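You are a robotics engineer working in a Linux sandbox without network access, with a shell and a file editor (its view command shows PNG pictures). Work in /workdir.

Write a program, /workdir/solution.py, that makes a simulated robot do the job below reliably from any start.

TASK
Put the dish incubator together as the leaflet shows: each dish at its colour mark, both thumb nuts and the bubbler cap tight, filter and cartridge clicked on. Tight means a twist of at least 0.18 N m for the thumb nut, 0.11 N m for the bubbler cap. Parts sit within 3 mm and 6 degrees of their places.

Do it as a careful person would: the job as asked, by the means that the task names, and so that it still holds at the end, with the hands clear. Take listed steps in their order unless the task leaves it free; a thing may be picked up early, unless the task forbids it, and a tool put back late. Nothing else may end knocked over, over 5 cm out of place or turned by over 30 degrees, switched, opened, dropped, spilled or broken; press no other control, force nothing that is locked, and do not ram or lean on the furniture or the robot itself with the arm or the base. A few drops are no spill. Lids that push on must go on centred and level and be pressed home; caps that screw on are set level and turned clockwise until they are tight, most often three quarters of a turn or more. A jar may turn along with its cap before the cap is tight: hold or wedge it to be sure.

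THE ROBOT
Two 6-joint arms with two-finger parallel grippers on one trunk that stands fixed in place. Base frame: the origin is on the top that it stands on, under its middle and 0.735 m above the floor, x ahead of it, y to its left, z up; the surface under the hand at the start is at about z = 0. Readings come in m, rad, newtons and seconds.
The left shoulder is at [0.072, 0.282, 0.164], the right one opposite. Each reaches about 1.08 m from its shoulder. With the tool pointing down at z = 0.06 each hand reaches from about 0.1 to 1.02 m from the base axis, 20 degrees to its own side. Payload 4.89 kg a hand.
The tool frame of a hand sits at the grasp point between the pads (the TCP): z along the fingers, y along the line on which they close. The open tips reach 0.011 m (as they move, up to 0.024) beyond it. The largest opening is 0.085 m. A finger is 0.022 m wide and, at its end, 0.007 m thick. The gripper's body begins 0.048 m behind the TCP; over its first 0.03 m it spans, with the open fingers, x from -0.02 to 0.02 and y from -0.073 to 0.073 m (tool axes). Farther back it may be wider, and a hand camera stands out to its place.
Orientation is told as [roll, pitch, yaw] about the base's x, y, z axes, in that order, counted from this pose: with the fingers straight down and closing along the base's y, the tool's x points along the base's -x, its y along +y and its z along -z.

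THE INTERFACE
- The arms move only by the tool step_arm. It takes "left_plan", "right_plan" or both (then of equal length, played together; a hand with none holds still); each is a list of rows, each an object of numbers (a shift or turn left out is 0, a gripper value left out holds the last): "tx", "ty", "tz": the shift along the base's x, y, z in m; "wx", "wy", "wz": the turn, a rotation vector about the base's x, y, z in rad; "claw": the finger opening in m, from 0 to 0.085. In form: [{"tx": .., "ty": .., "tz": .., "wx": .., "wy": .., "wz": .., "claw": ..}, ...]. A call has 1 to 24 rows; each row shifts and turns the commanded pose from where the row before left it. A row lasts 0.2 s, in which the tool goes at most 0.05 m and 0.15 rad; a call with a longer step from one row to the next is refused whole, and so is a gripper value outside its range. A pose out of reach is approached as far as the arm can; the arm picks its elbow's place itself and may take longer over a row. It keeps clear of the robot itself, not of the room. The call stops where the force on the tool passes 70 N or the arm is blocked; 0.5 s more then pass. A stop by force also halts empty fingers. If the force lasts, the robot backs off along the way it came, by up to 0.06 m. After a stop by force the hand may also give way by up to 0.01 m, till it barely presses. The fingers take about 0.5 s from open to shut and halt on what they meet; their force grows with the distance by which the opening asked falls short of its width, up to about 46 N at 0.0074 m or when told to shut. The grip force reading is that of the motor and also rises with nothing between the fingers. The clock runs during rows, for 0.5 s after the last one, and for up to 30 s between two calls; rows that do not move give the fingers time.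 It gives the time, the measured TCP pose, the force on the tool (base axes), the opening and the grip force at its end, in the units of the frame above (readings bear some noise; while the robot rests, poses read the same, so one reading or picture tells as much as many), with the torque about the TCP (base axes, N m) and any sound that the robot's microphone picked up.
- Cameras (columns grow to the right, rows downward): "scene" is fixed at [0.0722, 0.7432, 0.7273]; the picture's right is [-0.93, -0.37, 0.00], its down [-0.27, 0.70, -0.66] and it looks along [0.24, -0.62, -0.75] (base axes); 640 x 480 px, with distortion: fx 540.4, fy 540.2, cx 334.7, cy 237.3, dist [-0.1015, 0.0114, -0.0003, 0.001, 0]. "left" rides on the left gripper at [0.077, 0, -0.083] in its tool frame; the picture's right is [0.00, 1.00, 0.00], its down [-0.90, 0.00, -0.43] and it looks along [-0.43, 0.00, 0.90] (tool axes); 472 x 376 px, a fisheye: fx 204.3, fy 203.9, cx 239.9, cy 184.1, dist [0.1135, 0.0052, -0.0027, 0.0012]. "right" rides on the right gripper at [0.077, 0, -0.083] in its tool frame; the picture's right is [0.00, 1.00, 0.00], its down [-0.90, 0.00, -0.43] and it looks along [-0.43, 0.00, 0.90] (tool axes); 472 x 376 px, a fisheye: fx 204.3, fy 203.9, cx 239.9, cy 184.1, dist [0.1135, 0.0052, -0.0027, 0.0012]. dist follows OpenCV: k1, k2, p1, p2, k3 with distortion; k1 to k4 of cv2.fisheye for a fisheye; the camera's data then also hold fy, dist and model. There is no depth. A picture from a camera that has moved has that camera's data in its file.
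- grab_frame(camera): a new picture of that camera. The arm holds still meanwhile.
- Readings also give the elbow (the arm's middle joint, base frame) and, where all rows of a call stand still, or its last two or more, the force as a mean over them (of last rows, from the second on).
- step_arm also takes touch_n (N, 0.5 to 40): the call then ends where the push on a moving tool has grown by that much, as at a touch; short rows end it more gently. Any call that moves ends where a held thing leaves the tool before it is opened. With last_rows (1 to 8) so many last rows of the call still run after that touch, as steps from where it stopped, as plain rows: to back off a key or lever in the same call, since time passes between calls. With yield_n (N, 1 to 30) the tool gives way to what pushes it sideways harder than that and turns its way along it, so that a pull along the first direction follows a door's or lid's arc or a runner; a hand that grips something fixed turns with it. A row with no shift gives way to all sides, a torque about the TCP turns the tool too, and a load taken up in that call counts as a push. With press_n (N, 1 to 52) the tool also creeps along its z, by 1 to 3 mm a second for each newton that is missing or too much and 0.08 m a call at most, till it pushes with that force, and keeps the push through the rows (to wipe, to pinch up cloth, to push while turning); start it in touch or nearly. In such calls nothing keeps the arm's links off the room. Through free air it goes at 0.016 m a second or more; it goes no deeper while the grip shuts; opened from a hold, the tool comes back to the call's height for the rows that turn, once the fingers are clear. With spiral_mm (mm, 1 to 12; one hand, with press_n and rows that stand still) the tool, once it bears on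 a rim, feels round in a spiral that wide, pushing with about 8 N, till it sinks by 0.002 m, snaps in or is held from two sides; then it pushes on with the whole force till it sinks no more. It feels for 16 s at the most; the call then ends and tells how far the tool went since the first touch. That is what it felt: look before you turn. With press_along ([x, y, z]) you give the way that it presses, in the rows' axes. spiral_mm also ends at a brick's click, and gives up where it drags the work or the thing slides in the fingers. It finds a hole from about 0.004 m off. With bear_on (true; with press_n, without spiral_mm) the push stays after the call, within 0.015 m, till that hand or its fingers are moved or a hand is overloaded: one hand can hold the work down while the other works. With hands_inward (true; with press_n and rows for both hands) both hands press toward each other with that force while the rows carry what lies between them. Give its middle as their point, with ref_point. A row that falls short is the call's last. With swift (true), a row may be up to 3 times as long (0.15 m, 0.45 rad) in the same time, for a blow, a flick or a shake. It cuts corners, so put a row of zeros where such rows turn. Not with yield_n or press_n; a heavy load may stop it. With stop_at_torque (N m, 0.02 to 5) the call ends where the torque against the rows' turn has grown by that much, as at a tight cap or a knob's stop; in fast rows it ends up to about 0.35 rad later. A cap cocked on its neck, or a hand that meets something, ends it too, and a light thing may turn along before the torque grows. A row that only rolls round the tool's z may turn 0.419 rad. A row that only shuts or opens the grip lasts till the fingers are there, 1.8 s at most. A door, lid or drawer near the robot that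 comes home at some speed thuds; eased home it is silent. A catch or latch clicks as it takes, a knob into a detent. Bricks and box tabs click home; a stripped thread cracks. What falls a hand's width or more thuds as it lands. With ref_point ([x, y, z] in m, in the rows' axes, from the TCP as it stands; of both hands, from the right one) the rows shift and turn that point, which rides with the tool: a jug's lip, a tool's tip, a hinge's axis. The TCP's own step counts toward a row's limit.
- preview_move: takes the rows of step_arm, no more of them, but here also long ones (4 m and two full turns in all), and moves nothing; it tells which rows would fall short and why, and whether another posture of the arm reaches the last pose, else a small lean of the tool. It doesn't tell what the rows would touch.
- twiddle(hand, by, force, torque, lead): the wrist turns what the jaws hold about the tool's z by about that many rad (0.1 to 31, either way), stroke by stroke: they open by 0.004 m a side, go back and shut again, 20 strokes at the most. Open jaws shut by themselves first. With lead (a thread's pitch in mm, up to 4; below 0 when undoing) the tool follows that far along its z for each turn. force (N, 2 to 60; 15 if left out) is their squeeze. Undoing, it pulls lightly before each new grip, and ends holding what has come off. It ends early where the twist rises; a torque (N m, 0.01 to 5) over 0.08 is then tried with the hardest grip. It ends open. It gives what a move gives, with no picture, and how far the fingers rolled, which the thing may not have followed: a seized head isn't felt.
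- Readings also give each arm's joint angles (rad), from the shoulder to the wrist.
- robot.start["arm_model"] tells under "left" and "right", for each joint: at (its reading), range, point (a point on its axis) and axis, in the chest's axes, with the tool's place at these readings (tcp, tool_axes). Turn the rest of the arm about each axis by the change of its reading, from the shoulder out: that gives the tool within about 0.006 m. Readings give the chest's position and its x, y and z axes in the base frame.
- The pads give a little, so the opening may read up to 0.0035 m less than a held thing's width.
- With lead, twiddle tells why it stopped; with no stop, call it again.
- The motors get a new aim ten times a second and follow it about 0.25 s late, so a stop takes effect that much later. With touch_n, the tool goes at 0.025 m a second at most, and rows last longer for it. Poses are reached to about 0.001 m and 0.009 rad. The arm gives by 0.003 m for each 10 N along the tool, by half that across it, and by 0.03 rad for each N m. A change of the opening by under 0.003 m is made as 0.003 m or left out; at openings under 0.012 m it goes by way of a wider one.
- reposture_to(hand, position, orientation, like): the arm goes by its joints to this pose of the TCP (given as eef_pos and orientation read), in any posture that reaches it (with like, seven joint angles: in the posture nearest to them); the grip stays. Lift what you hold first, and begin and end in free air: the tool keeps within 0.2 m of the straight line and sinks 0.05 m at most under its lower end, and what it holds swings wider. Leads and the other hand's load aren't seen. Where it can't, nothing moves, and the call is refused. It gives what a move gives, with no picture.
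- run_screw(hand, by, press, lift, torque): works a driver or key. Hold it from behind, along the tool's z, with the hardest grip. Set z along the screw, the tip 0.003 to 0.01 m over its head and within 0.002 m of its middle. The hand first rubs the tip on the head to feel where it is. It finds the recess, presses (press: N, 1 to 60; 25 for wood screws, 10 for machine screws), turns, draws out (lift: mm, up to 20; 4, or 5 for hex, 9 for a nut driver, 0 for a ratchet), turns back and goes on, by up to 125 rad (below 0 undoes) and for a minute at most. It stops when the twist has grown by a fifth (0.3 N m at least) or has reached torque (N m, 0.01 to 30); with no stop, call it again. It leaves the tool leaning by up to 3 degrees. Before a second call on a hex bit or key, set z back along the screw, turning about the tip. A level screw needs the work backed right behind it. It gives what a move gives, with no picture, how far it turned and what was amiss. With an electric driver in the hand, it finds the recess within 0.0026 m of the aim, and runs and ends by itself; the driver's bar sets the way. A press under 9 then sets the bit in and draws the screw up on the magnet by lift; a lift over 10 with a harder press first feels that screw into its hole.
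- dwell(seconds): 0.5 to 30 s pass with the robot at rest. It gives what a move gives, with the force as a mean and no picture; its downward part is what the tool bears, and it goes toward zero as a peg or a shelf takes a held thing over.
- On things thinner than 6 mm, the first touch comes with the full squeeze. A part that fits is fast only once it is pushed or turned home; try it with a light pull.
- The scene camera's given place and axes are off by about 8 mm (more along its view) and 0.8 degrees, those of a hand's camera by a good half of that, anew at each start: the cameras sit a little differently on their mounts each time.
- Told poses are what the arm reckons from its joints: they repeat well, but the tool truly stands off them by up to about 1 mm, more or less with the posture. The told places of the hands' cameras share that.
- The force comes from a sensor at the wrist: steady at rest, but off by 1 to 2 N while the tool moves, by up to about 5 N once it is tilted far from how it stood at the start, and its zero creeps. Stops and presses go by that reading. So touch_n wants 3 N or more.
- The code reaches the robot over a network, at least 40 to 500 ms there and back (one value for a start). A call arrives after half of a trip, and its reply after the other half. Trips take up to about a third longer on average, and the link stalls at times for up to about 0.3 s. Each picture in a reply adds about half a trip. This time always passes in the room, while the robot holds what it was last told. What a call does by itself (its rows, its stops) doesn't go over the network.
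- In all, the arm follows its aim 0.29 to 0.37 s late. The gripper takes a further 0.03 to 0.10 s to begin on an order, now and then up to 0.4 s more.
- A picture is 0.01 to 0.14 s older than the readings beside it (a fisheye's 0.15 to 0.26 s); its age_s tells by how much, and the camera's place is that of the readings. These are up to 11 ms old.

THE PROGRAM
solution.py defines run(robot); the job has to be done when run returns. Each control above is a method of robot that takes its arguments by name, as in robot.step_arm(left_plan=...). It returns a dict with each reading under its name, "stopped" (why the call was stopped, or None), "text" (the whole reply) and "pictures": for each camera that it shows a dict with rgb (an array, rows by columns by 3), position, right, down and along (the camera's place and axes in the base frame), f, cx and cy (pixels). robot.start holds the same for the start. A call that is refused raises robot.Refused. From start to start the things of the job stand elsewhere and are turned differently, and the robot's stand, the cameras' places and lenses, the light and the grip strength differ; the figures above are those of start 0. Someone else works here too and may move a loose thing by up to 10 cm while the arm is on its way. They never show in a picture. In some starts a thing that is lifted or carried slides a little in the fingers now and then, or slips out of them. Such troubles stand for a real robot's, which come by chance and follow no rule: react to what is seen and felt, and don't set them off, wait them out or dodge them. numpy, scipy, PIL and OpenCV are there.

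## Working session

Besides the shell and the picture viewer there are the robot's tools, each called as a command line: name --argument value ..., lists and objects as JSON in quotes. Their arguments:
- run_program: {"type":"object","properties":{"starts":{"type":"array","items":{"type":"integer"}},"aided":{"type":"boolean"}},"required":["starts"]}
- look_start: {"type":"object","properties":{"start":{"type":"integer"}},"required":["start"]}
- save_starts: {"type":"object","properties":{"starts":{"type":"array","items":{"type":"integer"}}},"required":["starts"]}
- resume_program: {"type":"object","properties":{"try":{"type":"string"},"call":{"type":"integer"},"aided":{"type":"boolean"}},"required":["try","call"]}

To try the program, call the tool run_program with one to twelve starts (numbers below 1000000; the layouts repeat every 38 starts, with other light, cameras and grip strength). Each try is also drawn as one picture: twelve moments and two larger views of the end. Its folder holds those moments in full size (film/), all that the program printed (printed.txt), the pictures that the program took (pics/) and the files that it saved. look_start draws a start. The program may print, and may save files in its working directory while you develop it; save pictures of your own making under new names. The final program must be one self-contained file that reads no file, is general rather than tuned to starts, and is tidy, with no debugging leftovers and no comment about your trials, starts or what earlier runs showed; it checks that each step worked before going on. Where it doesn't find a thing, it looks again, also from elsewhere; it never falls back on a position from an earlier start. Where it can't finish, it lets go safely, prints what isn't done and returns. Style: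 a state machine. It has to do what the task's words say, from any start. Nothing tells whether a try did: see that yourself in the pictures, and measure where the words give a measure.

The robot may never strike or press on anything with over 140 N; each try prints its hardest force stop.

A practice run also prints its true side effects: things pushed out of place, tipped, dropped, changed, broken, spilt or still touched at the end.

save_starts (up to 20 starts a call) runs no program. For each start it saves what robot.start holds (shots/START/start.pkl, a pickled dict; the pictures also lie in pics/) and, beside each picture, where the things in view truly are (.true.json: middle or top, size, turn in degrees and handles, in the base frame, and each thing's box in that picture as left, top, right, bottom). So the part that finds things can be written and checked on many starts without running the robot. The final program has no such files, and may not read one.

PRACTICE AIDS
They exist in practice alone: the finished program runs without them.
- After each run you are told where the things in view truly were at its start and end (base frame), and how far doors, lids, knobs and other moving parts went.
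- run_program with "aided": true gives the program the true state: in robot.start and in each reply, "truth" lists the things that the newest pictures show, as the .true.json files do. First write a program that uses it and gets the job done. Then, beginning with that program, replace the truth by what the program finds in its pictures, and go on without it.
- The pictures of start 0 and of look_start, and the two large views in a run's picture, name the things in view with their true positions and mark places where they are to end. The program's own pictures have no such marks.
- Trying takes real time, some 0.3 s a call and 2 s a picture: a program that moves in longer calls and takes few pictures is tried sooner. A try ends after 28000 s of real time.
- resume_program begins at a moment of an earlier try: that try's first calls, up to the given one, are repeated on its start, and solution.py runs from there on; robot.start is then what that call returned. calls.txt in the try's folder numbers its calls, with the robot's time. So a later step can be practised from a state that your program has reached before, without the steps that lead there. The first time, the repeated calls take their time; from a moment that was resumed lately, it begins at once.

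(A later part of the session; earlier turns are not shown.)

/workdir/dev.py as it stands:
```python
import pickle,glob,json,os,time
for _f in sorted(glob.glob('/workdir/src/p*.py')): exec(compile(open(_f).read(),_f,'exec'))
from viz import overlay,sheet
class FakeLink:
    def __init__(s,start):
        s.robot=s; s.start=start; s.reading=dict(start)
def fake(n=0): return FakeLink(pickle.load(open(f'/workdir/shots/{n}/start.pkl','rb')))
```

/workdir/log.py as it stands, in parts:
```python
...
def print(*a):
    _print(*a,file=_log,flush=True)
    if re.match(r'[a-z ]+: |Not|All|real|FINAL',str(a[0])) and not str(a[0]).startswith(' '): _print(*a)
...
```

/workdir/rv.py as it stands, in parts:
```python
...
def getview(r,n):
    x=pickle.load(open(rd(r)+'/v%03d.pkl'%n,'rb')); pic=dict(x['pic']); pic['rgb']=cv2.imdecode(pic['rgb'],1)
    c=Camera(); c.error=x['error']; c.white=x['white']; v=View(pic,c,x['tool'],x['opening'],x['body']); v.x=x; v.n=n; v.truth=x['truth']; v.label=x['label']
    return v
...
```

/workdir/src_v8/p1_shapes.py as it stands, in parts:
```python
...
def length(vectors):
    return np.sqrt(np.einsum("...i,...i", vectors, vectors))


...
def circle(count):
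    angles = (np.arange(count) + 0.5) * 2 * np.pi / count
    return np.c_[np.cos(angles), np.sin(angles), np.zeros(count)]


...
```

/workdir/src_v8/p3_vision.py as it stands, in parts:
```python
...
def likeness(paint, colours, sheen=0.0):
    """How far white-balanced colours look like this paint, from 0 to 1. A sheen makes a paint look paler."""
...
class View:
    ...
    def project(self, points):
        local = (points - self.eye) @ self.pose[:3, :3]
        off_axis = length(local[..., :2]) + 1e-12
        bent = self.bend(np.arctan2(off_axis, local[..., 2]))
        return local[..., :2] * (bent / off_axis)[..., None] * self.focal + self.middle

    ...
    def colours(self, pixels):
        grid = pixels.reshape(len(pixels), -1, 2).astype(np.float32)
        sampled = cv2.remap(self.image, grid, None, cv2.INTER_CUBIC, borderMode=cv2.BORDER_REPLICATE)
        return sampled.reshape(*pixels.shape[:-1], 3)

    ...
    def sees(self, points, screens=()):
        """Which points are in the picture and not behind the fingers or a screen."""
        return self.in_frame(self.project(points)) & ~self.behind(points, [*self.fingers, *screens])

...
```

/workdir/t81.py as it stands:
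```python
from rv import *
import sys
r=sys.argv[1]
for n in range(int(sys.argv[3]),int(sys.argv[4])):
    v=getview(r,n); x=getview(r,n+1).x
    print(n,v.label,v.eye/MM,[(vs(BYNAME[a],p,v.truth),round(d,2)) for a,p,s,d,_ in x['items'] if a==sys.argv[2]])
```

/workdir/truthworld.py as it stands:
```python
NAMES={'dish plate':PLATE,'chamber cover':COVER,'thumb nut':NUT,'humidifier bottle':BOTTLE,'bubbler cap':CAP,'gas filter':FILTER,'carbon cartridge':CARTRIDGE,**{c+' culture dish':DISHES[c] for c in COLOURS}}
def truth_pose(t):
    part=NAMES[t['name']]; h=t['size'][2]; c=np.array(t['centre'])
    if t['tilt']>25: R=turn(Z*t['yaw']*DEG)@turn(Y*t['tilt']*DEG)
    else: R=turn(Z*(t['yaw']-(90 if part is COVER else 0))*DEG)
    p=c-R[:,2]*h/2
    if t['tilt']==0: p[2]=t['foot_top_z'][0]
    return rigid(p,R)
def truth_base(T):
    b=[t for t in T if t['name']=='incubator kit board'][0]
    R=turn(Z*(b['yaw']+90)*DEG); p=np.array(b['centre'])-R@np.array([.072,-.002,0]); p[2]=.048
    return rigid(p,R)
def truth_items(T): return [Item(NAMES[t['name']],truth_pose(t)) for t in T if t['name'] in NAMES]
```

run_program --starts '[262,205,219,235,199,200,201,202,203,204,206,190]' --aided true

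```text
start 262: the program ran to its end; ended at 1291 s after 511 calls; force stops 0; side effects: none; picture: runs/047_start262/film.png
truly, at the start (base frame, m): dish plate middle [0.4, 0.168, 0.015], turned 14.0 degrees; dish plate middle [0.143, 0.266, 0.015], turned -78.0 degrees; blue culture dish middle [0.235, -0.296, 0.015], turned -90.0 degrees; red culture dish middle [0.335, -0.209, 0.015], turned 38.0 degrees; green culture dish middle [0.318, -0.281, 0.015], turned -80.0 degrees; yellow culture dish middle [0.243, -0.228, 0.015], turned -80.0 degrees; chamber cover middle [0.357, 0.333, 0.037], turned 125.0 degrees; humidifier bottle middle [0.446, -0.129, 0.042], turned -159.0 degrees; thumb nut middle [0.258, -0.385, 0.015], turned 46.0 degrees; thumb nut middle [0.326, -0.386, 0.015], turned 5.0 degrees; bubbler cap middle [0.497, -0.36, 0.025], turned -162.0 degrees; gas filter middle [0.401, -0.223, 0.024], turned 170.0 degrees; carbon cartridge middle [0.488, -0.284, 0.021], turned -173.0 degrees; incubator leaflet middle [0.581, 0.022, 0.133], turned -80.0 degrees
truly, at the end (base frame, m): dish plate middle [0.229, 0.059, 0.055], turned 100.0 degrees; dish plate middle [0.242, -0.025, 0.055], turned 100.0 degrees; blue culture dish middle [0.255, 0.064, 0.064], turned -74.0 degrees; red culture dish middle [0.267, -0.02, 0.064], turned 128.0 degrees; green culture dish middle [0.204, 0.055, 0.064], turned 23.0 degrees; yellow culture dish middle [0.215, -0.029, 0.064], turned -179.0 degrees; chamber cover middle [0.236, 0.016, 0.077], turned 100.0 degrees; humidifier bottle middle [0.29, -0.118, 0.082], turned -171.0 degrees; thumb nut middle [0.279, 0.024, 0.093], turned 11.0 degrees; thumb nut middle [0.192, 0.009,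 0.093], turned 94.0 degrees; bubbler cap middle [0.29, -0.118, 0.099], turned -23.0 degrees; gas filter middle [0.29, -0.118, 0.137], turned 158.0 degrees; carbon cartridge middle [0.222, -0.138, 0.077], turned -49.0 degrees
green dish: the fingers did not close on it
All done.
real 3125 s, calls 511, pictures 69

start 205: the program ran to its end; ended at 1284 s after 477 calls; force stops 0; side effects: none; picture: runs/047_start205/film.png
truly, at the start (base frame, m): dish plate middle [0.422, 0.148, 0.015], turned 66.0 degrees; dish plate middle [0.263, 0.387, 0.015], turned 178.0 degrees; blue culture dish middle [0.166, -0.184, 0.015], turned -131.0 degrees; red culture dish middle [0.254, -0.138, 0.015], turned -99.0 degrees; green culture dish middle [0.244, -0.202, 0.015], turned -99.0 degrees; yellow culture dish middle [0.189, -0.128, 0.015], turned -99.0 degrees; chamber cover middle [0.441, 0.377, 0.037], turned 76.0 degrees; thumb nut middle [0.197, -0.312, 0.015], turned 158.0 degrees; thumb nut middle [0.233, -0.268, 0.015], turned -99.0 degrees; bubbler cap middle [0.362, -0.256, 0.025], turned -53.0 degrees; gas filter middle [0.305, -0.187, 0.024], turned -15.0 degrees; carbon cartridge middle [0.35, -0.206, 0.021], turned 148.0 degrees; incubator leaflet middle [0.589, 0.002, 0.133], turned -99.0 degrees; incubator kit board middle [0.322, 0.044, 0.023], turned -99.0 degrees
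truly, at the end (base frame, m): dish plate middle [0.253, 0.063, 0.055], turned 81.0 degrees; dish plate middle [0.266, 0.149, 0.055], turned 81.0 degrees; blue culture dish middle [0.292, 0.145, 0.064], turned -85.0 degrees; red culture dish middle [0.279, 0.06, 0.064], turned -64.0 degrees; green culture dish middle [0.24, 0.153, 0.064], turned -45.0 degrees; yellow culture dish middle [0.227, 0.068, 0.064], turned -49.0 degrees; chamber cover middle [0.259, 0.106, 0.077], turned -99.0 degrees; humidifier bottle middle [0.268, -0.039, 0.082], turned -99.0 degrees; thumb nut middle [0.215, 0.113, 0.093], turned 165.0 degrees; thumb nut middle [0.302, 0.099, 0.093], turned -64.0 degrees; bubbler cap middle [0.268, -0.039, 0.099], turned 93.0 degrees; gas filter middle [0.268, -0.039, 0.137], turned 62.0 degrees; carbon cartridge middle [0.197, -0.037, 0.077], turned -88.0 degrees
dish plate: the left hand did not get where it was sent: stopped in row 5 (left hand): the held thing left the tool; the commanded pose is now the measured one
All done.
real 3128 s, calls 477, pictures 69

start 219: the program ran to its end; ended at 1223 s after 534 calls; force stops 0; side effects: none; picture: runs/047_start219/film.png
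truly, at the start (base frame, m): dish plate middle [0.268, 0.182, 0.015], turned 96.0 degrees; dish plate middle [0.194, 0.345, 0.015], turned -29.0 degrees; blue culture dish middle [0.188, -0.262, 0.015], turned -89.0 degrees; red culture dish middle [0.252, -0.196, 0.015], turned -89.0 degrees; green culture dish middle [0.253, -0.261, 0.015], turned -89.0 degrees; yellow culture dish middle [0.187, -0.197, 0.015], turned -89.0 degrees; chamber cover middle [0.396, 0.323, 0.037], turned 78.0 degrees; humidifier bottle middle [0.386, 0.143, 0.042], turned -155.0 degrees; thumb nut middle [0.201, -0.331, 0.016], turned 18.0 degrees; thumb nut middle [0.253, -0.368, 0.015], turned -9.0 degrees; bubbler cap middle [0.372, -0.353, 0.025], turned 133.0 degrees; gas filter middle [0.321, -0.261, 0.024], turned -89.0 degrees; carbon cartridge middle [0.401, -0.227, 0.021], turned 128.0 degrees; incubator leaflet middle [0.56, -0.003, 0.133], turned -89.0 degrees; incubator kit board middle [0.29, -0.006, 0.023], turned -89.0 degrees
truly, at the end (base frame, m): dish plate middle [0.217, 0.089, 0.055], turned 91.0 degrees; dish plate middle [0.217, 0.002, 0.055], turned 91.0 degrees; blue culture dish middle [0.243, 0.089, 0.064], turned -5.0 degrees; red culture dish middle [0.243, 0.002, 0.064], turned -124.0 degrees; green culture dish middle [0.191, 0.089, 0.064], turned -67.0 degrees; yellow culture dish middle [0.191, 0.002, 0.064], turned 171.0 degrees; chamber cover middle [0.218, 0.046, 0.077], turned -89.0 degrees; humidifier bottle middle [0.386, 0.143, 0.042], turned -155.0 degrees; thumb nut middle [0.261, 0.046, 0.093], turned 10.0 degrees; thumb nut middle [0.253, -0.368, 0.015], turned -9.0 degrees; bubbler cap middle [0.372, -0.353, 0.025], turned 134.0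 degrees; gas filter middle [0.3, -0.203, 0.024], turned -117.0 degrees; carbon cartridge middle [0.421, -0.16, 0.021], turned 0.0 degrees
red dish: it is no longer where it was seen
thumb nut: it is no longer where it was seen
thumb nut: it cannot be made out from above
thumb nut: it is no longer where it was seen
thumb nut: it is no longer where it was seen
thumb nut: it is no longer where it was seen
thumb nut: it is no longer where it was seen
thumb nut: neither hand can take it
thumb nut: it is no longer where it was seen
thumb nut: neither hand can take it
thumb nut: it is no longer where it was seen
thumb nut: it is no longer where it was seen
thumb nut: it is no longer where it was seen
Not done: thumb nut, bottle, bubbler cap, gas filter, cartridge
real 2505 s, calls 534, pictures 86

start 235: the program ran to its end; ended at 1275 s after 494 calls; force stops 0; side effects: none; picture: runs/047_start235/film.png
truly, at the start (base frame, m): dish plate middle [0.462, 0.157, 0.015], turned -29.0 degrees; dish plate middle [0.299, 0.461, 0.015], turned 68.0 degrees; blue culture dish middle [0.17, -0.153, 0.015], turned -103.0 degrees; red culture dish middle [0.248, -0.104, 0.015], turned -103.0 degrees; green culture dish middle [0.233, -0.167, 0.015], turned -103.0 degrees; yellow culture dish middle [0.184, -0.09, 0.015], turned -103.0 degrees; chamber cover middle [0.521, 0.361, 0.037], turned 126.0 degrees; humidifier bottle middle [0.286, -0.328, 0.038], turned 149.0 degrees; thumb nut middle [0.178, -0.298, 0.013], turned 171.0 degrees; thumb nut middle [0.261, -0.24, 0.015], turned -80.0 degrees; bubbler cap middle [0.391, -0.253, 0.025], turned 147.0 degrees; gas filter middle [0.3, -0.182, 0.024], turned -103.0 degrees; carbon cartridge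 middle [0.352, -0.177, 0.021], turned -121.0 degrees; incubator leaflet middle [0.591, 0.013, 0.133], turned -103.0 degrees
truly, at the end (base frame, m): dish plate middle [0.26, 0.097, 0.055], turned -102.0 degrees; dish plate middle [0.278, 0.181, 0.055], turned 77.0 degrees; blue culture dish middle [0.303, 0.175, 0.064], turned -96.0 degrees; red culture dish middle [0.285, 0.093, 0.064], turned -136.0 degrees; green culture dish middle [0.254, 0.187, 0.064], turned -45.0 degrees; yellow culture dish middle [0.234, 0.103, 0.064], turned -61.0 degrees; chamber cover middle [0.269, 0.139, 0.077], turned 77.0 degrees; humidifier bottle middle [0.267, -0.006, 0.082], turned -102.0 degrees; thumb nut middle [0.226, 0.149, 0.093], turned 48.0 degrees; thumb nut middle [0.312, 0.13, 0.093], turned -88.0 degrees; bubbler cap middle [0.267, -0.006, 0.099], turned 34.0 degrees; gas filter middle [0.267, -0.006, 0.137], turned -147.0 degrees; carbon cartridge middle [0.197, 0.002, 0.077], turned 109.0 degrees
bottle: it is no longer where it was seen
bubbler cap: the left hand met something on its way down
All done.
real 3016 s, calls 494, pictures 71

start 199: the program ran to its end; ended at 1424 s after 513 calls; force stops 0; side effects: none; picture: runs/047_start199/film.png
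truly, at the start (base frame, m): dish plate middle [0.308, 0.247, 0.015], turned -95.0 degrees; dish plate middle [0.343, 0.431, 0.013], turned 10.0 degrees; blue culture dish middle [0.185, -0.214, 0.015], turned 47.0 degrees; red culture dish middle [0.285, -0.149, 0.015], turned -98.0 degrees; green culture dish middle [0.283, -0.201, 0.015], turned 179.0 degrees; yellow culture dish middle [0.22, -0.139, 0.015], turned -98.0 degrees; chamber cover middle [0.459, 0.172, 0.037], turned 78.0 degrees; humidifier bottle middle [0.468, -0.021, 0.042], turned -103.0 degrees; thumb nut middle [0.221, -0.339, 0.011], turned -47.0 degrees; thumb nut middle [0.265, -0.279, 0.015], turned -98.0 degrees; bubbler cap middle [0.363, -0.335, 0.025], turned 79.0 degrees; gas filter middle [0.342, -0.223, 0.024], turned -98.0 degrees; carbon cartridge middle [0.533, -0.253, 0.013], turned -147.0 degrees; incubator leaflet middle [0.619, -0.006, 0.133], turned -98.0 degrees; incubator kit board middle [0.352, 0.033, 0.023], turned -98.0 degrees; incubator base middle [0.281, 0.044, 0.055], turned -98.0 degrees
truly, at the end (base frame, m): dish plate middle [0.295, 0.138, 0.055], turned -98.0 degrees; dish plate middle [0.282, 0.054, 0.055], turned -98.0 degrees; blue culture dish middle [0.321, 0.135, 0.064], turned 83.0 degrees; red culture dish middle [0.307, 0.05, 0.064], turned -172.0 degrees; green culture dish middle [0.27, 0.142, 0.064], turned 173.0 degrees; yellow culture dish middle [0.257, 0.058, 0.064], turned -58.0 degrees; chamber cover middle [0.288, 0.095, 0.077], turned 81.0 degrees; humidifier bottle middle [0.298, -0.05, 0.082], turned -99.0 degrees; thumb nut middle [0.245, 0.102, 0.093], turned 28.0 degrees; thumb nut middle [0.332, 0.089, 0.093], turned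 -87.0 degrees; bubbler cap middle [0.298, -0.05, 0.099], turned -48.0 degrees; gas filter middle [0.298, -0.05, 0.137], turned -77.0 degrees; carbon cartridge middle [0.228, -0.046, 0.078], turned 111.0 degrees
thumb nut: it lies otherwise than it seemed
bubbler cap: the right hand met something on its way down
All done.
real 3352 s, calls 513, pictures 78

start 200: the program ran to its end; ended at 1186 s after 459 calls; force stops 0; side effects: none; picture: runs/047_start200/film.png
truly, at the start (base frame, m): dish plate middle [0.357, 0.058, 0.015], turned 112.0 degrees; dish plate middle [0.112, 0.215, 0.015], turned 175.0 degrees; blue culture dish middle [0.257, -0.317, 0.015], turned 110.0 degrees; red culture dish middle [0.303, -0.235, 0.015], turned -162.0 degrees; green culture dish middle [0.325, -0.311, 0.015], turned -77.0 degrees; yellow culture dish middle [0.247, -0.263, 0.015], turned -77.0 degrees; chamber cover middle [0.315, 0.206, 0.037], turned -77.0 degrees; humidifier bottle middle [0.382, -0.078, 0.042], turned 153.0 degrees; thumb nut middle [0.29, -0.447, 0.015], turned 179.0 degrees; thumb nut middle [0.303, -0.373, 0.015], turned -158.0 degrees; bubbler cap middle [0.499, -0.382, 0.025], turned -37.0 degrees; gas filter middle [0.384, -0.283, 0.024], turned 42.0 degrees; carbon cartridge middle [0.518, -0.297, 0.021], turned 16.0 degrees; incubator leaflet middle [0.567, 0.008, 0.133], turned -77.0 degrees; incubator kit board middle [0.305, -0.054, 0.023], turned -77.0 degrees; incubator base middle [0.235, -0.07, 0.055], turned -77.0 degrees
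truly, at the end (base frame, m): dish plate middle [0.233, -0.062, 0.055], turned -76.0 degrees; dish plate middle [0.213, 0.023, 0.055], turned -76.0 degrees; blue culture dish middle [0.239, 0.03, 0.064], turned 89.0 degrees; red culture dish middle [0.258, -0.055, 0.064], turned 160.0 degrees; green culture dish middle [0.189, 0.017, 0.064], turned -48.0 degrees; yellow culture dish middle [0.208, -0.069, 0.064], turned -21.0 degrees; chamber cover middle [0.224, -0.019, 0.077], turned -77.0 degrees; humidifier bottle middle [0.285, -0.15, 0.082], turned 103.0 degrees; thumb nut middle [0.266, -0.009, 0.093], turned -171.0 degrees; thumb nut middle [0.18, -0.03, 0.093], turned -45.0 degrees; bubbler cap middle [0.285, -0.15, 0.099], turned -138.0 degrees; gas filter middle [0.285, -0.15, 0.137], turned 120.0 degrees; carbon cartridge middle [0.219, -0.175, 0.077], turned 152.0 degrees
thumb nut: neither hand can take it
bubbler cap: it lies otherwise than it seemed
All done.
real 2771 s, calls 459, pictures 70

start 201: the program ran to its end; ended at 1350 s after 473 calls; force stops 0; side effects: none; picture: runs/047_start201/film.png
truly, at the start (base frame, m): dish plate middle [0.351, -0.016, 0.015], turned -174.0 degrees; dish plate middle [0.169, 0.278, 0.015], turned -92.0 degrees; blue culture dish middle [0.187, -0.284, 0.015], turned -86.0 degrees; red culture dish middle [0.248, -0.215, 0.015], turned -86.0 degrees; green culture dish middle [0.252, -0.28, 0.015], turned -86.0 degrees; yellow culture dish middle [0.183, -0.219, 0.015], turned -86.0 degrees; chamber cover middle [0.331, 0.259, 0.037], turned 82.0 degrees; humidifier bottle middle [0.504, -0.352, 0.018], turned 83.0 degrees; thumb nut middle [0.211, -0.358, 0.015],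 turned 172.0 degrees; thumb nut middle [0.256, -0.347, 0.015], turned -86.0 degrees; bubbler cap middle [0.324, -0.373, 0.025], turned -117.0 degrees; gas filter middle [0.332, -0.282, 0.024], turned -30.0 degrees; carbon cartridge middle [0.418, -0.292, 0.021], turned 59.0 degrees; incubator leaflet middle [0.548, -0.061, 0.133], turned -87.0 degrees; incubator kit board middle [0.277, -0.023, 0.023], turned -86.0 degrees
truly, at the end (base frame, m): dish plate middle [0.204, -0.018, 0.055], turned 94.0 degrees; dish plate middle [0.2, 0.067, 0.055], turned 94.0 degrees; blue culture dish middle [0.226, 0.068, 0.064], turned -84.0 degrees; red culture dish middle [0.231, -0.017, 0.064], turned -86.0 degrees; green culture dish middle [0.175, 0.065, 0.064], turned 20.0 degrees; yellow culture dish middle [0.178, -0.02, 0.064], turned -44.0 degrees; chamber cover middle [0.201, 0.025, 0.077], turned -87.0 degrees; humidifier bottle middle [0.24, -0.115, 0.082], turned 94.0 degrees; thumb nut middle [0.245, 0.027, 0.093], turned 154.0 degrees; thumb nut middle [0.158, 0.022, 0.093], turned -70.0 degrees; bubbler cap middle [0.24, -0.115, 0.099], turned 5.0 degrees; gas filter middle [0.24, -0.115, 0.137], turned 29.0 degrees; carbon cartridge middle [0.171, -0.128, 0.077], turned 175.0 degrees
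All done.
real 3116 s, calls 473, pictures 68

start 202: the program ran to its end; ended at 1319 s after 466 calls; force stops 0; side effects: none; picture: runs/047_start202/film.png
truly, at the start (base frame, m): dish plate middle [0.185, 0.209, 0.015], turned -12.0 degrees; dish plate middle [0.23, 0.352, 0.015], turned -148.0 degrees; blue culture dish middle [0.244, -0.28, 0.015], turned -87.0 degrees; red culture dish middle [0.295, -0.216, 0.015], turned -12.0 degrees; green culture dish middle [0.309, -0.277, 0.015], turned -87.0 degrees; yellow culture dish middle [0.241, -0.215, 0.015], turned -87.0 degrees; chamber cover middle [0.438, 0.292, 0.036], turned -88.0 degrees; humidifier bottle middle [0.461, 0.006, 0.042], turned 67.0 degrees; thumb nut middle [0.252, -0.391, 0.015], turned 160.0 degrees; thumb nut middle [0.323, -0.362, 0.015], turned -79.0 degrees; bubbler cap middle [0.493, -0.334, 0.025], turned -131.0 degrees; gas filter middle [0.362, -0.298, 0.024], turned 106.0 degrees; carbon cartridge middle [0.416, -0.301, 0.021], turned -134.0 degrees; incubator leaflet middle [0.606, -0.008, 0.133], turned -87.0 degrees; incubator kit board middle [0.337, -0.02, 0.023], turned -87.0 degrees; incubator base middle [0.265, -0.024, 0.055], turned -87.0 degrees
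truly, at the end (base frame, m): dish plate middle [0.26, 0.07, 0.055], turned -87.0 degrees; dish plate middle [0.265, -0.016, 0.055], turned 93.0 degrees; blue culture dish middle [0.287, 0.072, 0.064], turned -145.0 degrees; red culture dish middle [0.292, -0.015, 0.064], turned 83.0 degrees; green culture dish middle [0.234, 0.068, 0.064], turned -47.0 degrees; yellow culture dish middle [0.24, -0.016, 0.064], turned 173.0 degrees; chamber cover middle [0.263, 0.027, 0.077], turned 93.0 degrees; humidifier bottle middle [0.3, -0.112, 0.082], turned 92.0 degrees; thumb nut middle [0.306, 0.03, 0.093], turned 122.0 degrees; thumb nut middle [0.218, 0.025, 0.093], turned -12.0 degrees; bubbler cap middle [0.3, -0.112, 0.099], turned -173.0 degrees; gas filter middle [0.3, -0.112, 0.137], turned 111.0 degrees; carbon cartridge middle [0.231, -0.124, 0.077], turned -150.0 degrees
blue dish: the fingers did not close on it
All done.
real 3047 s, calls 466, pictures 69

start 203: the program ran to its end; ended at 1475 s after 489 calls; force stops 0; side effects: none; picture: runs/047_start203/film.png
truly, at the start (base frame, m): dish plate middle [0.304, 0.159, 0.015], turned -95.0 degrees; dish plate middle [0.32, 0.346, 0.013], turned 27.0 degrees; blue culture dish middle [0.213, -0.293, 0.015], turned -98.0 degrees; red culture dish middle [0.286, -0.237, 0.015], turned -98.0 degrees; green culture dish middle [0.278, -0.301, 0.015], turned -98.0 degrees; yellow culture dish middle [0.222, -0.228, 0.015], turned -98.0 degrees; chamber cover middle [0.485, 0.266, 0.037], turned -165.0 degrees; humidifier bottle middle [0.416, -0.021, 0.042], turned -97.0 degrees; thumb nut middle [0.248, -0.349, 0.015], turned -168.0 degrees; bubbler cap middle [0.297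, -0.387, 0.025], turned 162.0 degrees; gas filter middle [0.345, -0.31, 0.024], turned -98.0 degrees; carbon cartridge middle [0.398, -0.314, 0.021], turned 131.0 degrees; incubator leaflet middle [0.62, -0.08, 0.133], turned -97.0 degrees; incubator kit board middle [0.351, -0.054, 0.023], turned -98.0 degrees
truly, at the end (base frame, m): dish plate middle [0.292, 0.05, 0.055], turned -98.0 degrees; dish plate middle [0.281, -0.035, 0.055], turned 83.0 degrees; blue culture dish middle [0.317, 0.046, 0.064], turned -84.0 degrees; red culture dish middle [0.306, -0.037, 0.064], turned 2.0 degrees; green culture dish middle [0.265, 0.054, 0.064], turned -123.0 degrees; yellow culture dish middle [0.254, -0.032, 0.064], turned 151.0 degrees; chamber cover middle [0.286, 0.008, 0.077], turned 82.0 degrees; humidifier bottle middle [0.298, -0.136, 0.082], turned 173.0 degrees; thumb nut middle [0.243, 0.013, 0.093], turned -36.0 degrees; thumb nut middle [0.33, 0.002, 0.093], turned 153.0 degrees; bubbler cap middle [0.298, -0.136, 0.099], turned -29.0 degrees; gas filter middle [0.298, -0.136, 0.137], turned -61.0 degrees; carbon cartridge middle [0.227, -0.136, 0.077], turned 93.0 degrees
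red dish: the right hand did not get where it was sent: stopped in row 21 (right hand): the held thing left the tool; the commanded pose is now the measured one
All done.
real 3605 s, calls 489, pictures 71

start 204: the program ran to its end; ended at 1263 s after 465 calls; force stops 0; side effects: none; picture: runs/047_start204/film.png
truly, at the start (base frame, m): dish plate middle [0.434, -0.062, 0.015], turned 112.0 degrees; dish plate middle [0.151, 0.23, 0.015], turned -130.0 degrees; blue culture dish middle [0.29, -0.396, 0.015], turned 3.0 degrees; red culture dish middle [0.341, -0.301, 0.015], turned -78.0 degrees; green culture dish middle [0.355, -0.365, 0.015], turned -78.0 degrees; yellow culture dish middle [0.259, -0.333, 0.015], turned -21.0 degrees; chamber cover middle [0.14, 0.084, 0.037], turned -172.0 degrees; humidifier bottle middle [0.471, -0.134, 0.042], turned 154.0 degrees; thumb nut middle [0.314, -0.47, 0.015], turned 112.0 degrees; thumb nut middle [0.357, -0.448, 0.015], turned 129.0 degrees; bubbler cap middle [0.498, -0.427, 0.025], turned 156.0 degrees; gas filter middle [0.421, -0.35, 0.024], turned -78.0 degrees; carbon cartridge middle [0.529, -0.31, 0.021], turned 176.0 degrees; incubator leaflet middle [0.603, -0.05, 0.133], turned -78.0 degrees; incubator base middle [0.269, -0.123, 0.055], turned -78.0 degrees; incubator kit board middle [0.34, -0.107, 0.023], turned -78.0 degrees
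truly, at the end (base frame, m): dish plate middle [0.268, -0.115, 0.055], turned -78.0 degrees; dish plate middle [0.248, -0.032, 0.055], turned -77.0 degrees; blue culture dish middle [0.273, -0.026, 0.064], turned -22.0 degrees; red culture dish middle [0.294, -0.108, 0.064], turned 32.0 degrees; green culture dish middle [0.223, -0.037, 0.064], turned -28.0 degrees; yellow culture dish middle [0.242, -0.12, 0.064], turned 34.0 degrees; chamber cover middle [0.258, -0.072, 0.077], turned 102.0 degrees; humidifier bottle middle [0.319, -0.205, 0.082], turned 103.0 degrees; thumb nut middle [0.301, -0.063, 0.093], turned -118.0 degrees; thumb nut middle [0.215, -0.082, 0.093], turned 111.0 degrees; bubbler cap middle [0.319, -0.205, 0.099], turned -61.0 degrees; gas filter middle [0.319, -0.205, 0.137], turned -34.0 degrees; carbon cartridge middle [0.252, -0.227, 0.077], turned 154.0 degrees
All done.
real 3142 s, calls 465, pictures 66

start 206: the program ran to its end; ended at 1174 s after 457 calls; force stops 0; side effects: none; picture: runs/047_start206/film.png
truly, at the start (base frame, m): dish plate middle [0.233, 0.084, 0.015], turned -77.0 degrees; dish plate middle [0.202, 0.248, 0.015], turned 2.0 degrees; blue culture dish middle [0.289, -0.409, 0.015], turned -10.0 degrees; red culture dish middle [0.334, -0.299, 0.015], turned -80.0 degrees; green culture dish middle [0.345, -0.363, 0.015], turned -80.0 degrees; yellow culture dish middle [0.27, -0.31, 0.015], turned -80.0 degrees; chamber cover middle [0.368, 0.153, 0.037], turned -80.0 degrees; humidifier bottle middle [0.452, -0.102, 0.042], turned -77.0 degrees; thumb nut middle [0.302, -0.475, 0.015], turned 105.0 degrees; thumb nut middle [0.356, -0.429, 0.015], turned -80.0 degrees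; bubbler cap middle [0.509, -0.415, 0.025], turned 0.0 degrees; gas filter middle [0.401, -0.338, 0.024], turned -82.0 degrees; carbon cartridge middle [0.459, -0.348, 0.021], turned -66.0 degrees; incubator leaflet middle [0.607, -0.051, 0.133], turned -80.0 degrees; incubator kit board middle [0.341, -0.105, 0.023], turned -80.0 degrees; incubator base middle [0.27, -0.117, 0.055], turned -80.0 degrees
truly, at the end (base frame, m): dish plate middle [0.253, -0.023, 0.055], turned -80.0 degrees; dish plate middle [0.269, -0.109, 0.055], turned -80.0 degrees; blue culture dish middle [0.279, -0.018, 0.064], turned 41.0 degrees; red culture dish middle [0.294, -0.104, 0.064], turned 10.0 degrees; green culture dish middle [0.228, -0.027, 0.064], turned 24.0 degrees; yellow culture dish middle [0.243, -0.114, 0.064], turned -26.0 degrees; chamber cover middle [0.261, -0.066, 0.077], turned -80.0 degrees; humidifier bottle middle [0.315, -0.201, 0.082], turned -79.0 degrees; thumb nut middle [0.304, -0.059, 0.093], turned 174.0 degrees; thumb nut middle [0.218, -0.074, 0.093], turned -24.0 degrees; bubbler cap middle [0.315, -0.201, 0.099], turned -19.0 degrees; gas filter middle [0.315, -0.201, 0.137], turned -46.0 degrees; carbon cartridge middle [0.247, -0.221, 0.077], turned -167.0 degrees
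green dish: the fingers did not close on it
All done.
real 2816 s, calls 457, pictures 69

start 190: the program ran to its end; ended at 1480 s after 515 calls; force stops 0; side effects: none; picture: runs/047_start190/film.png
truly, at the start (base frame, m): dish plate middle [0.219, 0.294, 0.015], turned 157.0 degrees; dish plate middle [0.256, 0.41, 0.015], turned 101.0 degrees; blue culture dish middle [0.263, -0.174, 0.015], turned -86.0 degrees; red culture dish middle [0.323, -0.105, 0.015], turned -86.0 degrees; green culture dish middle [0.327, -0.169, 0.015], turned -86.0 degrees; yellow culture dish middle [0.258, -0.109, 0.015], turned -86.0 degrees; chamber cover middle [0.4, 0.342, 0.037], turned -86.0 degrees; humidifier bottle middle [0.405, 0.18, 0.042], turned 88.0 degrees; thumb nut middle [0.268, -0.241, 0.015], turned -86.0 degrees; thumb nut middle [0.313, -0.256, 0.015], turned 166.0 degrees; bubbler cap middle [0.454, -0.237, 0.025], turned 28.0 degrees; gas filter middle [0.382, -0.18, 0.024], turned -95.0 degrees; carbon cartridge middle [0.514, -0.15, 0.021], turned 64.0 degrees; incubator leaflet middle [0.618, 0.108, 0.133], turned -86.0 degrees; incubator kit board middle [0.349, 0.088, 0.023], turned -86.0 degrees; incubator base middle [0.277, 0.083, 0.055], turned -86.0 degrees
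truly, at the end (base frame, m): dish plate middle [0.269, 0.177, 0.055], turned 95.0 degrees; dish plate middle [0.276, 0.091, 0.055], turned -85.0 degrees; blue culture dish middle [0.295, 0.178, 0.064], turned -39.0 degrees; red culture dish middle [0.301, 0.094, 0.064], turned -87.0 degrees; green culture dish middle [0.243, 0.174, 0.064], turned -68.0 degrees; yellow culture dish middle [0.249, 0.09, 0.064], turned -58.0 degrees; chamber cover middle [0.273, 0.133, 0.077], turned 95.0 degrees; humidifier bottle middle [0.314, -0.005, 0.082], turned 4.0 degrees; thumb nut middle [0.317, 0.137, 0.093], turned -78.0 degrees; thumb nut middle [0.229, 0.131, 0.093], turned 167.0 degrees; bubbler cap middle [0.314, -0.005, 0.099], turned -30.0 degrees; gas filter middle [0.314, -0.005, 0.137], turned -113.0 degrees; carbon cartridge middle [0.244, -0.018, 0.077], turned -136.0 degrees
dish plate: it does not sit right
yellow dish: the right hand did not get where it was sent: stopped in row 7 (right hand): the held thing left the tool; the commanded pose is now the measured one
All done.
real 3450 s, calls 515, pictures 77
```

```bash
cd /workdir; awk '/^inspect  thumb nut|^seek     thumb/{p=1} p' runs/047_start219/log.txt | grep -v "preview\|^recover\|twiddle" | cut -c1-130 | head -48; python3 t81.py 047_start219 "thumb nut" 44 72 | sed 's/np.float64//g' | cut -c1-190
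```

```text
inspect  thumb nut   c295 v45 t531 r1097 cpu1.3 
plan     thumb nut   c297 v46 t531 r1113 cpu4.9 right lean 0/0 gap 5.1/6.1 aside True
approach thumb nut   c301 v46 t544 r1123 cpu1.7 err[130.7 126.9   5.8] tilt 90/0 yaw 0
grip     thumb nut   c304 v47 t553 r1138 cpu0.0 w 25.5
put_aside thumb nut   c311 v47 t572 r1168 cpu0.1 
seek     thumb nut   c315 v47 t578 r1179 cpu1.1 
inspect  thumb nut   c318 v48 t583 r1189 cpu2.1 
plan     thumb nut   c320 v49 t583 r1196 cpu1.5 right lean 15/15 gap 5.9/9.8 aside False
approach thumb nut   c324 v49 t594 r1204 cpu1.5 err[ 0.2 -0.2 -0. ] tilt 0/0 yaw 0
thumb nut: it is no longer where it was seen
seek     thumb nut   c332 v50 t608 r1226 cpu3.2 
inspect  thumb nut   c335 v52 t615 r1239 cpu4.0 
plan     thumb nut   c337 v53 t615 r1252 cpu1.5 right lean 15/15 gap 5.9/9.8 aside False
approach thumb nut   c341 v53 t629 r1265 cpu2.1 err[ 0.2 -0.5 -0. ] tilt 0/0 yaw 0
thumb nut: it cannot be made out from above
seek     thumb nut   c346 v54 t641 r1290 cpu4.7 
inspect  thumb nut   c349 v55 t650 r1305 cpu1.9 
plan     thumb nut   c351 v56 t650 r1311 cpu1.5 right lean 15/15 gap 5.9/9.8 aside False
approach thumb nut   c356 v56 t664 r1327 cpu0.8 err[ 0.2 -0.3 -0. ] tilt 0/0 yaw 0
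thumb nut: it is no longer where it was seen
seek     thumb nut   c371 v57 t696 r1381 cpu6.9 
inspect  thumb nut   c377 v60 t713 r1406 cpu1.4 
thumb nut: it is no longer where it was seen
seek     thumb nut   c391 v61 t751 r1466 cpu7.3 
inspect  thumb nut   c397 v64 t766 r1486 cpu0.7 
plan     thumb nut   c399 v65 t766 r1490 cpu0.6 right lean 13/0 gap 4.6/10.0 aside False
approach thumb nut   c403 v65 t775 r1499 cpu1.1 err[-0.7 -1.3  1. ] tilt 13/0 yaw 0
thumb nut: it is no longer where it was seen
seek     thumb nut   c408 v66 t785 r1513 cpu2.0 
inspect  thumb nut   c411 v67 t792 r1527 cpu3.3 
plan     thumb nut   c416 v68 t804 r1543 cpu1.0 left lean 0/0 gap 6.1/10.0 aside False
approach thumb nut   c421 v68 t815 r1557 cpu0.7 err[ 0.  -0.1 -1. ] tilt 0/10 yaw 0
grip     thumb nut   c424 v69 t822 r1570 cpu0.0 w 26.4
deliver  thumb nut   c427 v69 t827 r1586 cpu0.2 hold err[-0.3  0.2 -0.4] tilt 0/10 yaw 0 base[0.2 0.7]
     feel True [-0.2 -0.1 10.7] F [0.2 0.8 1.5]
     . step_arm ['the left tool went since the first touch: [0.0, -0.0005, -0.0014]', 'stopped in row 4 (left hand): it sank and b
seat     thumb nut   c434 v70 t850 r1642 cpu0.0 
     settle thumb nut m 0.23 d[ 0.2 -0.2 -0. ] a0.0 err[0.2 0.1 0. ] tilt 0/0 yaw 0 base[0.2 0.7]
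check    thumb nut   c437 v70 t853 r1647 cpu0.4 
screw    thumb nut   c452 v71 t1038 r2199 cpu0.3 
inspect  thumb nut   c457 v71 t1047 r2213 cpu0.6 
plan     thumb nut   c459 v72 t1047 r2223 cpu3.2 right lean 15/15 gap 10.0/10.0 aside True
approach thumb nut   c463 v72 t1057 r2233 cpu0.6 err[ 67.5 107.5  -0. ] tilt 0/0 yaw 0
grip     thumb nut   c466 v73 t1065 r2245 cpu0.0 w 29.6
put_aside thumb nut   c471 v73 t1078 r2271 cpu0.1 
inspect  thumb nut   c475 v73 t1082 r2279 cpu1.7 
plan     thumb nut   c477 v74 t1082 r2286 cpu1.7 right lean 15/15 gap 5.9/9.8 aside False
approach thumb nut   c481 v74 t1093 r2296 cpu1.0 err[ 0.6 -0.2 -0. ] tilt 0/0 yaw 0
44 check [214.  118.6 254.1] [('err[126.3 126.9  -0. ] tilt 0/0', (0.27)), ('err[ 0.8  0.  -1. ] tilt 0/10', (0.18))]
45 inspect [ 183.3 -337.5  226.7] [('err[126.3 126.9  -0. ] tilt 0/0', (0.27))]
46 approach [ 350.6 -269.3  182.4] [('err[126.3 126.9  -0. ] tilt 0/0', (0.27))]
47 seek [ 183.1 -324.8  306.5] [('err[126.3 126.9  -0. ] tilt 0/0', (0.27)), ('err[ 0.2 -0.2 -0. ] tilt 0/0', (0.3))]
48 inspect [ 359.7 -244.1  226.7] [('err[ 0.2 -0.2 -0. ] tilt 0/0', (0.3))]
49 approach [ 209.4 -394.5  201.4] []
50 seek [ 234.4 -373.   305.7] [('err[ 0.2 -0.5 -0. ] tilt 0/0', (0.29))]
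51 seek [ 260.7 -389.4  306.8] [('err[ 0.2 -0.5 -0. ] tilt 0/0', (0.29)), ('err[ 70.6 304.   82.5] tilt 90/10', (0.42))]
52 inspect [269.1 -47.4 226.6] [('err[ 0.2 -0.5 -0. ] tilt 0/0', (0.29))]
53 approach [ 212.9 -399.6  201.5] []
54 seek [ 245.8 -350.4  306. ] [('err[ 0.2 -0.5 -0. ] tilt 0/0', (0.29)), ('err[124.4  13.3   5.5] tilt 90/0', (0.31))]
55 inspect [ 244.5 -350.5  227.2] [('err[ 0.2 -0.3 -0. ] tilt 0/0', (0.21))]
56 approach [ 216.7 -404.9  202.2] []
57 seek [ 242.4 -384.1  306.3] []
58 seek [ 272.6 -400.5  306.7] [('err[ 0.5 -0.4 -0. ] tilt 0/0', (0.29))]
59 seek [ 145.  -398.6  299. ] [('err[ 0.5 -0.4 -0. ] tilt 0/0', (0.29)), ('err[ 0.9  0.3 -1. ] tilt 0/10', (0.3))]
60 inspect [ 243.1 -384.7  226.8] []
61 seek [ 255.1 -388.5  306.1] [('err[-0.7 -1.3  1. ] tilt 13/0', (0.29))]
62 seek [ 289.1 -365.7  306.6] [('err[-0.7 -1.3  1. ] tilt 13/0', (0.29))]
63 seek [ 144.2 -398.3  299.7] [('err[-0.7 -1.3  1. ] tilt 13/0', (0.29)), ('err[ 0.5  0.2 -1. ] tilt 0/10', (0.3))]
64 inspect [ 183.3 -338.1  227.3] [('err[-0.7 -1.3  1. ] tilt 13/0', (0.29))]
65 approach [ 215.3 -404.8  198.2] [('err[59.7 99.9 -0. ] tilt 0/0', (0.25))]
66 seek [ 254.1 -387.5  306.9] [('err[59.7 99.9 -0. ] tilt 0/0', (0.25)), ('err[ 0.3 -0.3 -0. ] tilt 0/0', (0.29))]
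67 inspect [ 324.4 -284.7  226.6] [('err[59.7 99.9 -0. ] tilt 0/0', (0.25)), ('err[ 0.3 -0.3 -1. ] tilt 0/10', (0.25))]
68 approach [ 140.2 -290.3  175.6] [('err[59.7 99.9 -0. ] tilt 0/0', (0.25)), ('err[ 60.7 376.2 116.6] tilt 0/10', (0.17))]
69 deliver [196.6  78.8 232.6] [('err[59.7 99.9 -0. ] tilt 0/0', (0.25)), ('err[ -0.8   1.1 -34. ] tilt 0/10', inf)]
70 check [195.6  79.2 258.5] [('err[59.7 99.9 -0. ] tilt 0/0', (0.25)), ('err[ 0.1  0.2 -6. ] tilt 0/0', inf)]
71 inspect [ 293.3 -270.3  227. ] [('err[59.7 99.9 -0. ] tilt 0/0', (0.25)), ('err[0.1 0.2 0. ] tilt 0/0', inf)]
```

```bash
cd /workdir && python3 t81.py 047_start219 "thumb nut" 9 44 | sed 's/np.float64//g' | awk '{k=$0; sub(/^[^\]]*\]/,"",k); if(k!=p) print; p=k}' | cut -c1-170; RAW=1 python3 rv.py 047_start219 45 46 49 55 60 72
```

```text
9 survey [220.2  25.8 224.4] [('err[-30.5 395.7  44.4] tilt 90/10', (0.36)), ('err[-30.  352.2  44.4] tilt 90/10', (0.41))]
11 approach [219.3 174.  189.8] [('err[-30.  352.2  44.4] tilt 90/10', (0.41)), ('err[-29.6 449.8  44.4] tilt 90/10', (0.15))]
12 deliver [168.4  85.7 198.7] [('err[-29.6 449.8  44.4] tilt 90/10', (0.15)), ('err[-33.  318.9  44.4] tilt 90/10', (0.17))]
13 check [168.   85.9 229.9] [('err[-33.  318.9  44.4] tilt 90/10', (0.17)), ('err[-34.3 367.   38.9] tilt 0/10', (0.18))]
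17 approach [375.3  71.5 168.9] [('err[-34.3 367.   38.9] tilt 0/10', (0.18)), ('err[ 76.3 362.3  44.4] tilt 90/10', (0.15))]
19 check [143.9  -1.4 209.8] [('err[-1.4  6.4 -1. ] tilt 0/10', (0.38)), ('err[89.2 50.5  5.5] tilt 90/0', (0.42))]
20 inspect [ 169.3 -266.4  226.1] [('err[89.2 50.5  5.5] tilt 90/0', (0.42)), ('err[ 0.3  0.1 -0. ] tilt 0/0', (0.25))]
21 approach [ 236.2 -208.   175.6] [('err[ 0.3  0.1 -0. ] tilt 0/0', (0.25))]
24 inspect [ 234.2 -204.8  226.7] [('err[ 0.3  0.1 -0. ] tilt 0/0', (0.25)), ('err[ 1.  -0.3 -1. ] tilt 0/10', (0.25))]
32 approach [ 176.5 -274.   185. ] [('err[ 0.3  0.1 -0. ] tilt 0/0', (0.25)), ('err[126.3 126.9  -0. ] tilt 0/0', (0.27))]
36 approach [ 161.7 -269.8  183.9] [('err[126.3 126.9  -0. ] tilt 0/0', (0.27)), ('err[ 0.8  0.  -1. ] tilt 0/10', (0.18))]
```

View /workdir/view/a.png

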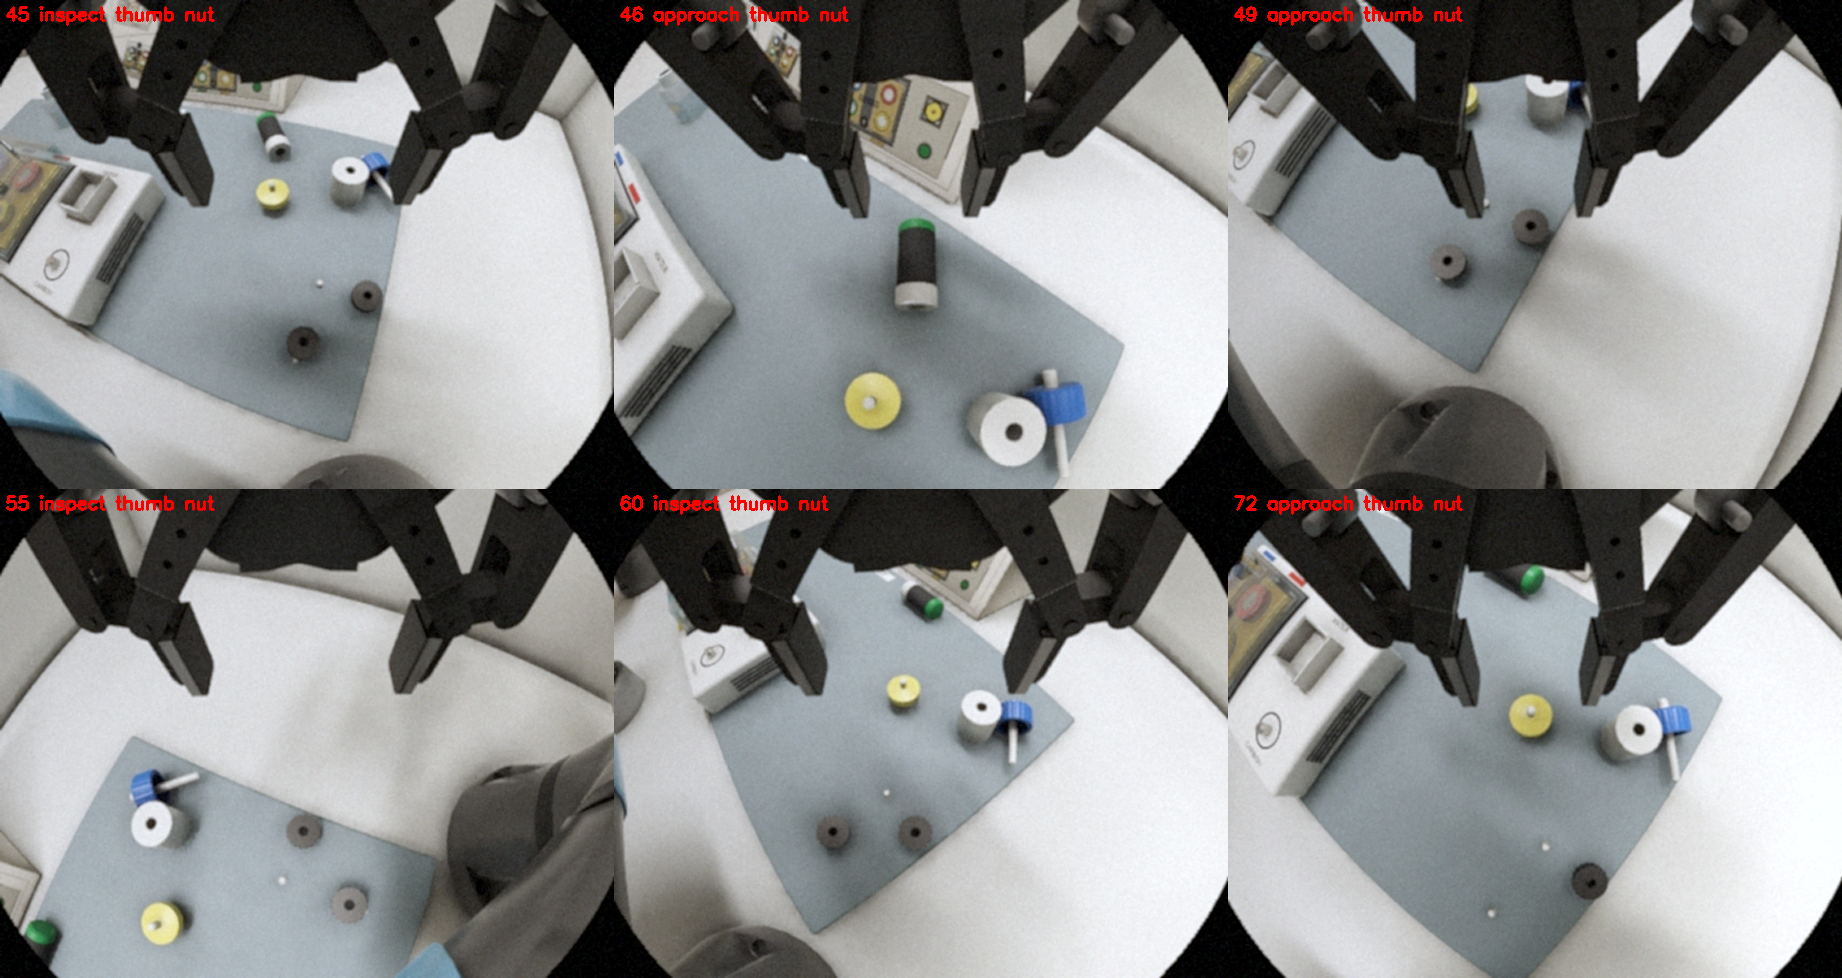

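```bash
cd /workdir && cat > t84.py <<'E'
from rv import *
from multiprocessing import Pool
np.set_printoptions(precision=2)
def one(d):
    out=[]
    for f in sorted(glob.glob(d+'/v*.pkl'))[10::2]:
        v=getview(d,int(f[-7:-4]))
        for t in v.truth or []:
            if t['name']=='thumb nut' and t['tilt']<3 and t['centre'][2]<.02 and length(v.eye-t['centre'])<.32:
                p=np.array(t['centre'])+.007*Z+.0078*circle(12)
                if v.sees(p).all():
                    c=np.median(v.colours(v.project(p)),0); b=np.median(v.colours(v.project(np.array(t['centre'])+.007*Z+.02*circle(12))),0); out.append([*c,*b,v.n])
    return d,np.array(out)
if __name__=='__main__':
    ds=[d for d in sorted(glob.glob('/workdir/runs/0[2-9]*')) if int(d.split('/')[-1][:3])>=27 and os.path.exists(d+'/v040.pkl') and os.path.exists(d+'/v005.pkl')]
    with Pool(2) as p: R=p.map(one,ds)
    pickle.dump(R,open('t84.pkl','wb'))
    for d,a in R:
        if len(a):
            c=a[:,:3]; l=likeness('black',c); ls=likeness('black',c,.26); tint=(c[:,2]-c[:,0])/(c.max(1)+.06)
            if np.percentile(ls,25)<.9: print(d[-12:],len(a),'like',np.percentile(l,[0,25,50]),np.percentile(ls,[0,25,50]),'top',np.percentile(c.max(1),[0,50,100]),'tint',np.percentile(tint,[0,50,100]),'worst',a[ls.argmin()])
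E
OMP_NUM_THREADS=1 python3 t84.py
```

```text
034_start166 14 like [0.45 0.72 0.87] [0.45 0.72 0.87] top [0.15 0.21 0.39] tint [-0.11 -0.08 -0.05] worst [ 0.16  0.15  0.14  0.39  0.43  0.44 18.  ]
038_start163 10 like [0.42 0.85 0.95] [0.42 0.85 0.95] top [0.15 0.23 0.38] tint [-0.1  -0.07 -0.05] worst [ 0.24  0.22  0.21  0.56  0.62  0.65 30.  ]
043_start177 10 like [0.65 0.74 0.77] [0.65 0.74 0.77] top [0.16 0.25 0.32] tint [-0.09 -0.08 -0.07] worst [ 0.16  0.16  0.14  0.43  0.46  0.47 42.  ]
046_start184 12 like [0.55 0.69 0.76] [0.55 0.69 0.76] top [0.11 0.17 0.23] tint [-0.13 -0.09 -0.08] worst [ 0.17  0.16  0.15  0.45  0.49  0.5  30.  ]
046_start194 8 like [0.44 0.53 0.65] [0.44 0.53 0.65] top [0.14 0.19 0.33] tint [-0.1  -0.09 -0.07] worst [ 0.21  0.21  0.19  0.82  0.83  0.81 18.  ]
047_start200 11 like [0.   0.81 0.93] [0.74 0.83 0.93] top [0.15 0.19 0.6 ] tint [-0.09 -0.07 -0.02] worst [ 0.15  0.14  0.14  0.79  0.79  0.76 26.  ]
047_start219 19 like [0.32 0.54 0.66] [0.32 0.54 0.66] top [0.2  0.29 0.45] tint [-0.11 -0.09 -0.07] worst [ 0.28  0.26  0.24  0.46  0.5   0.5  80.  ]
```

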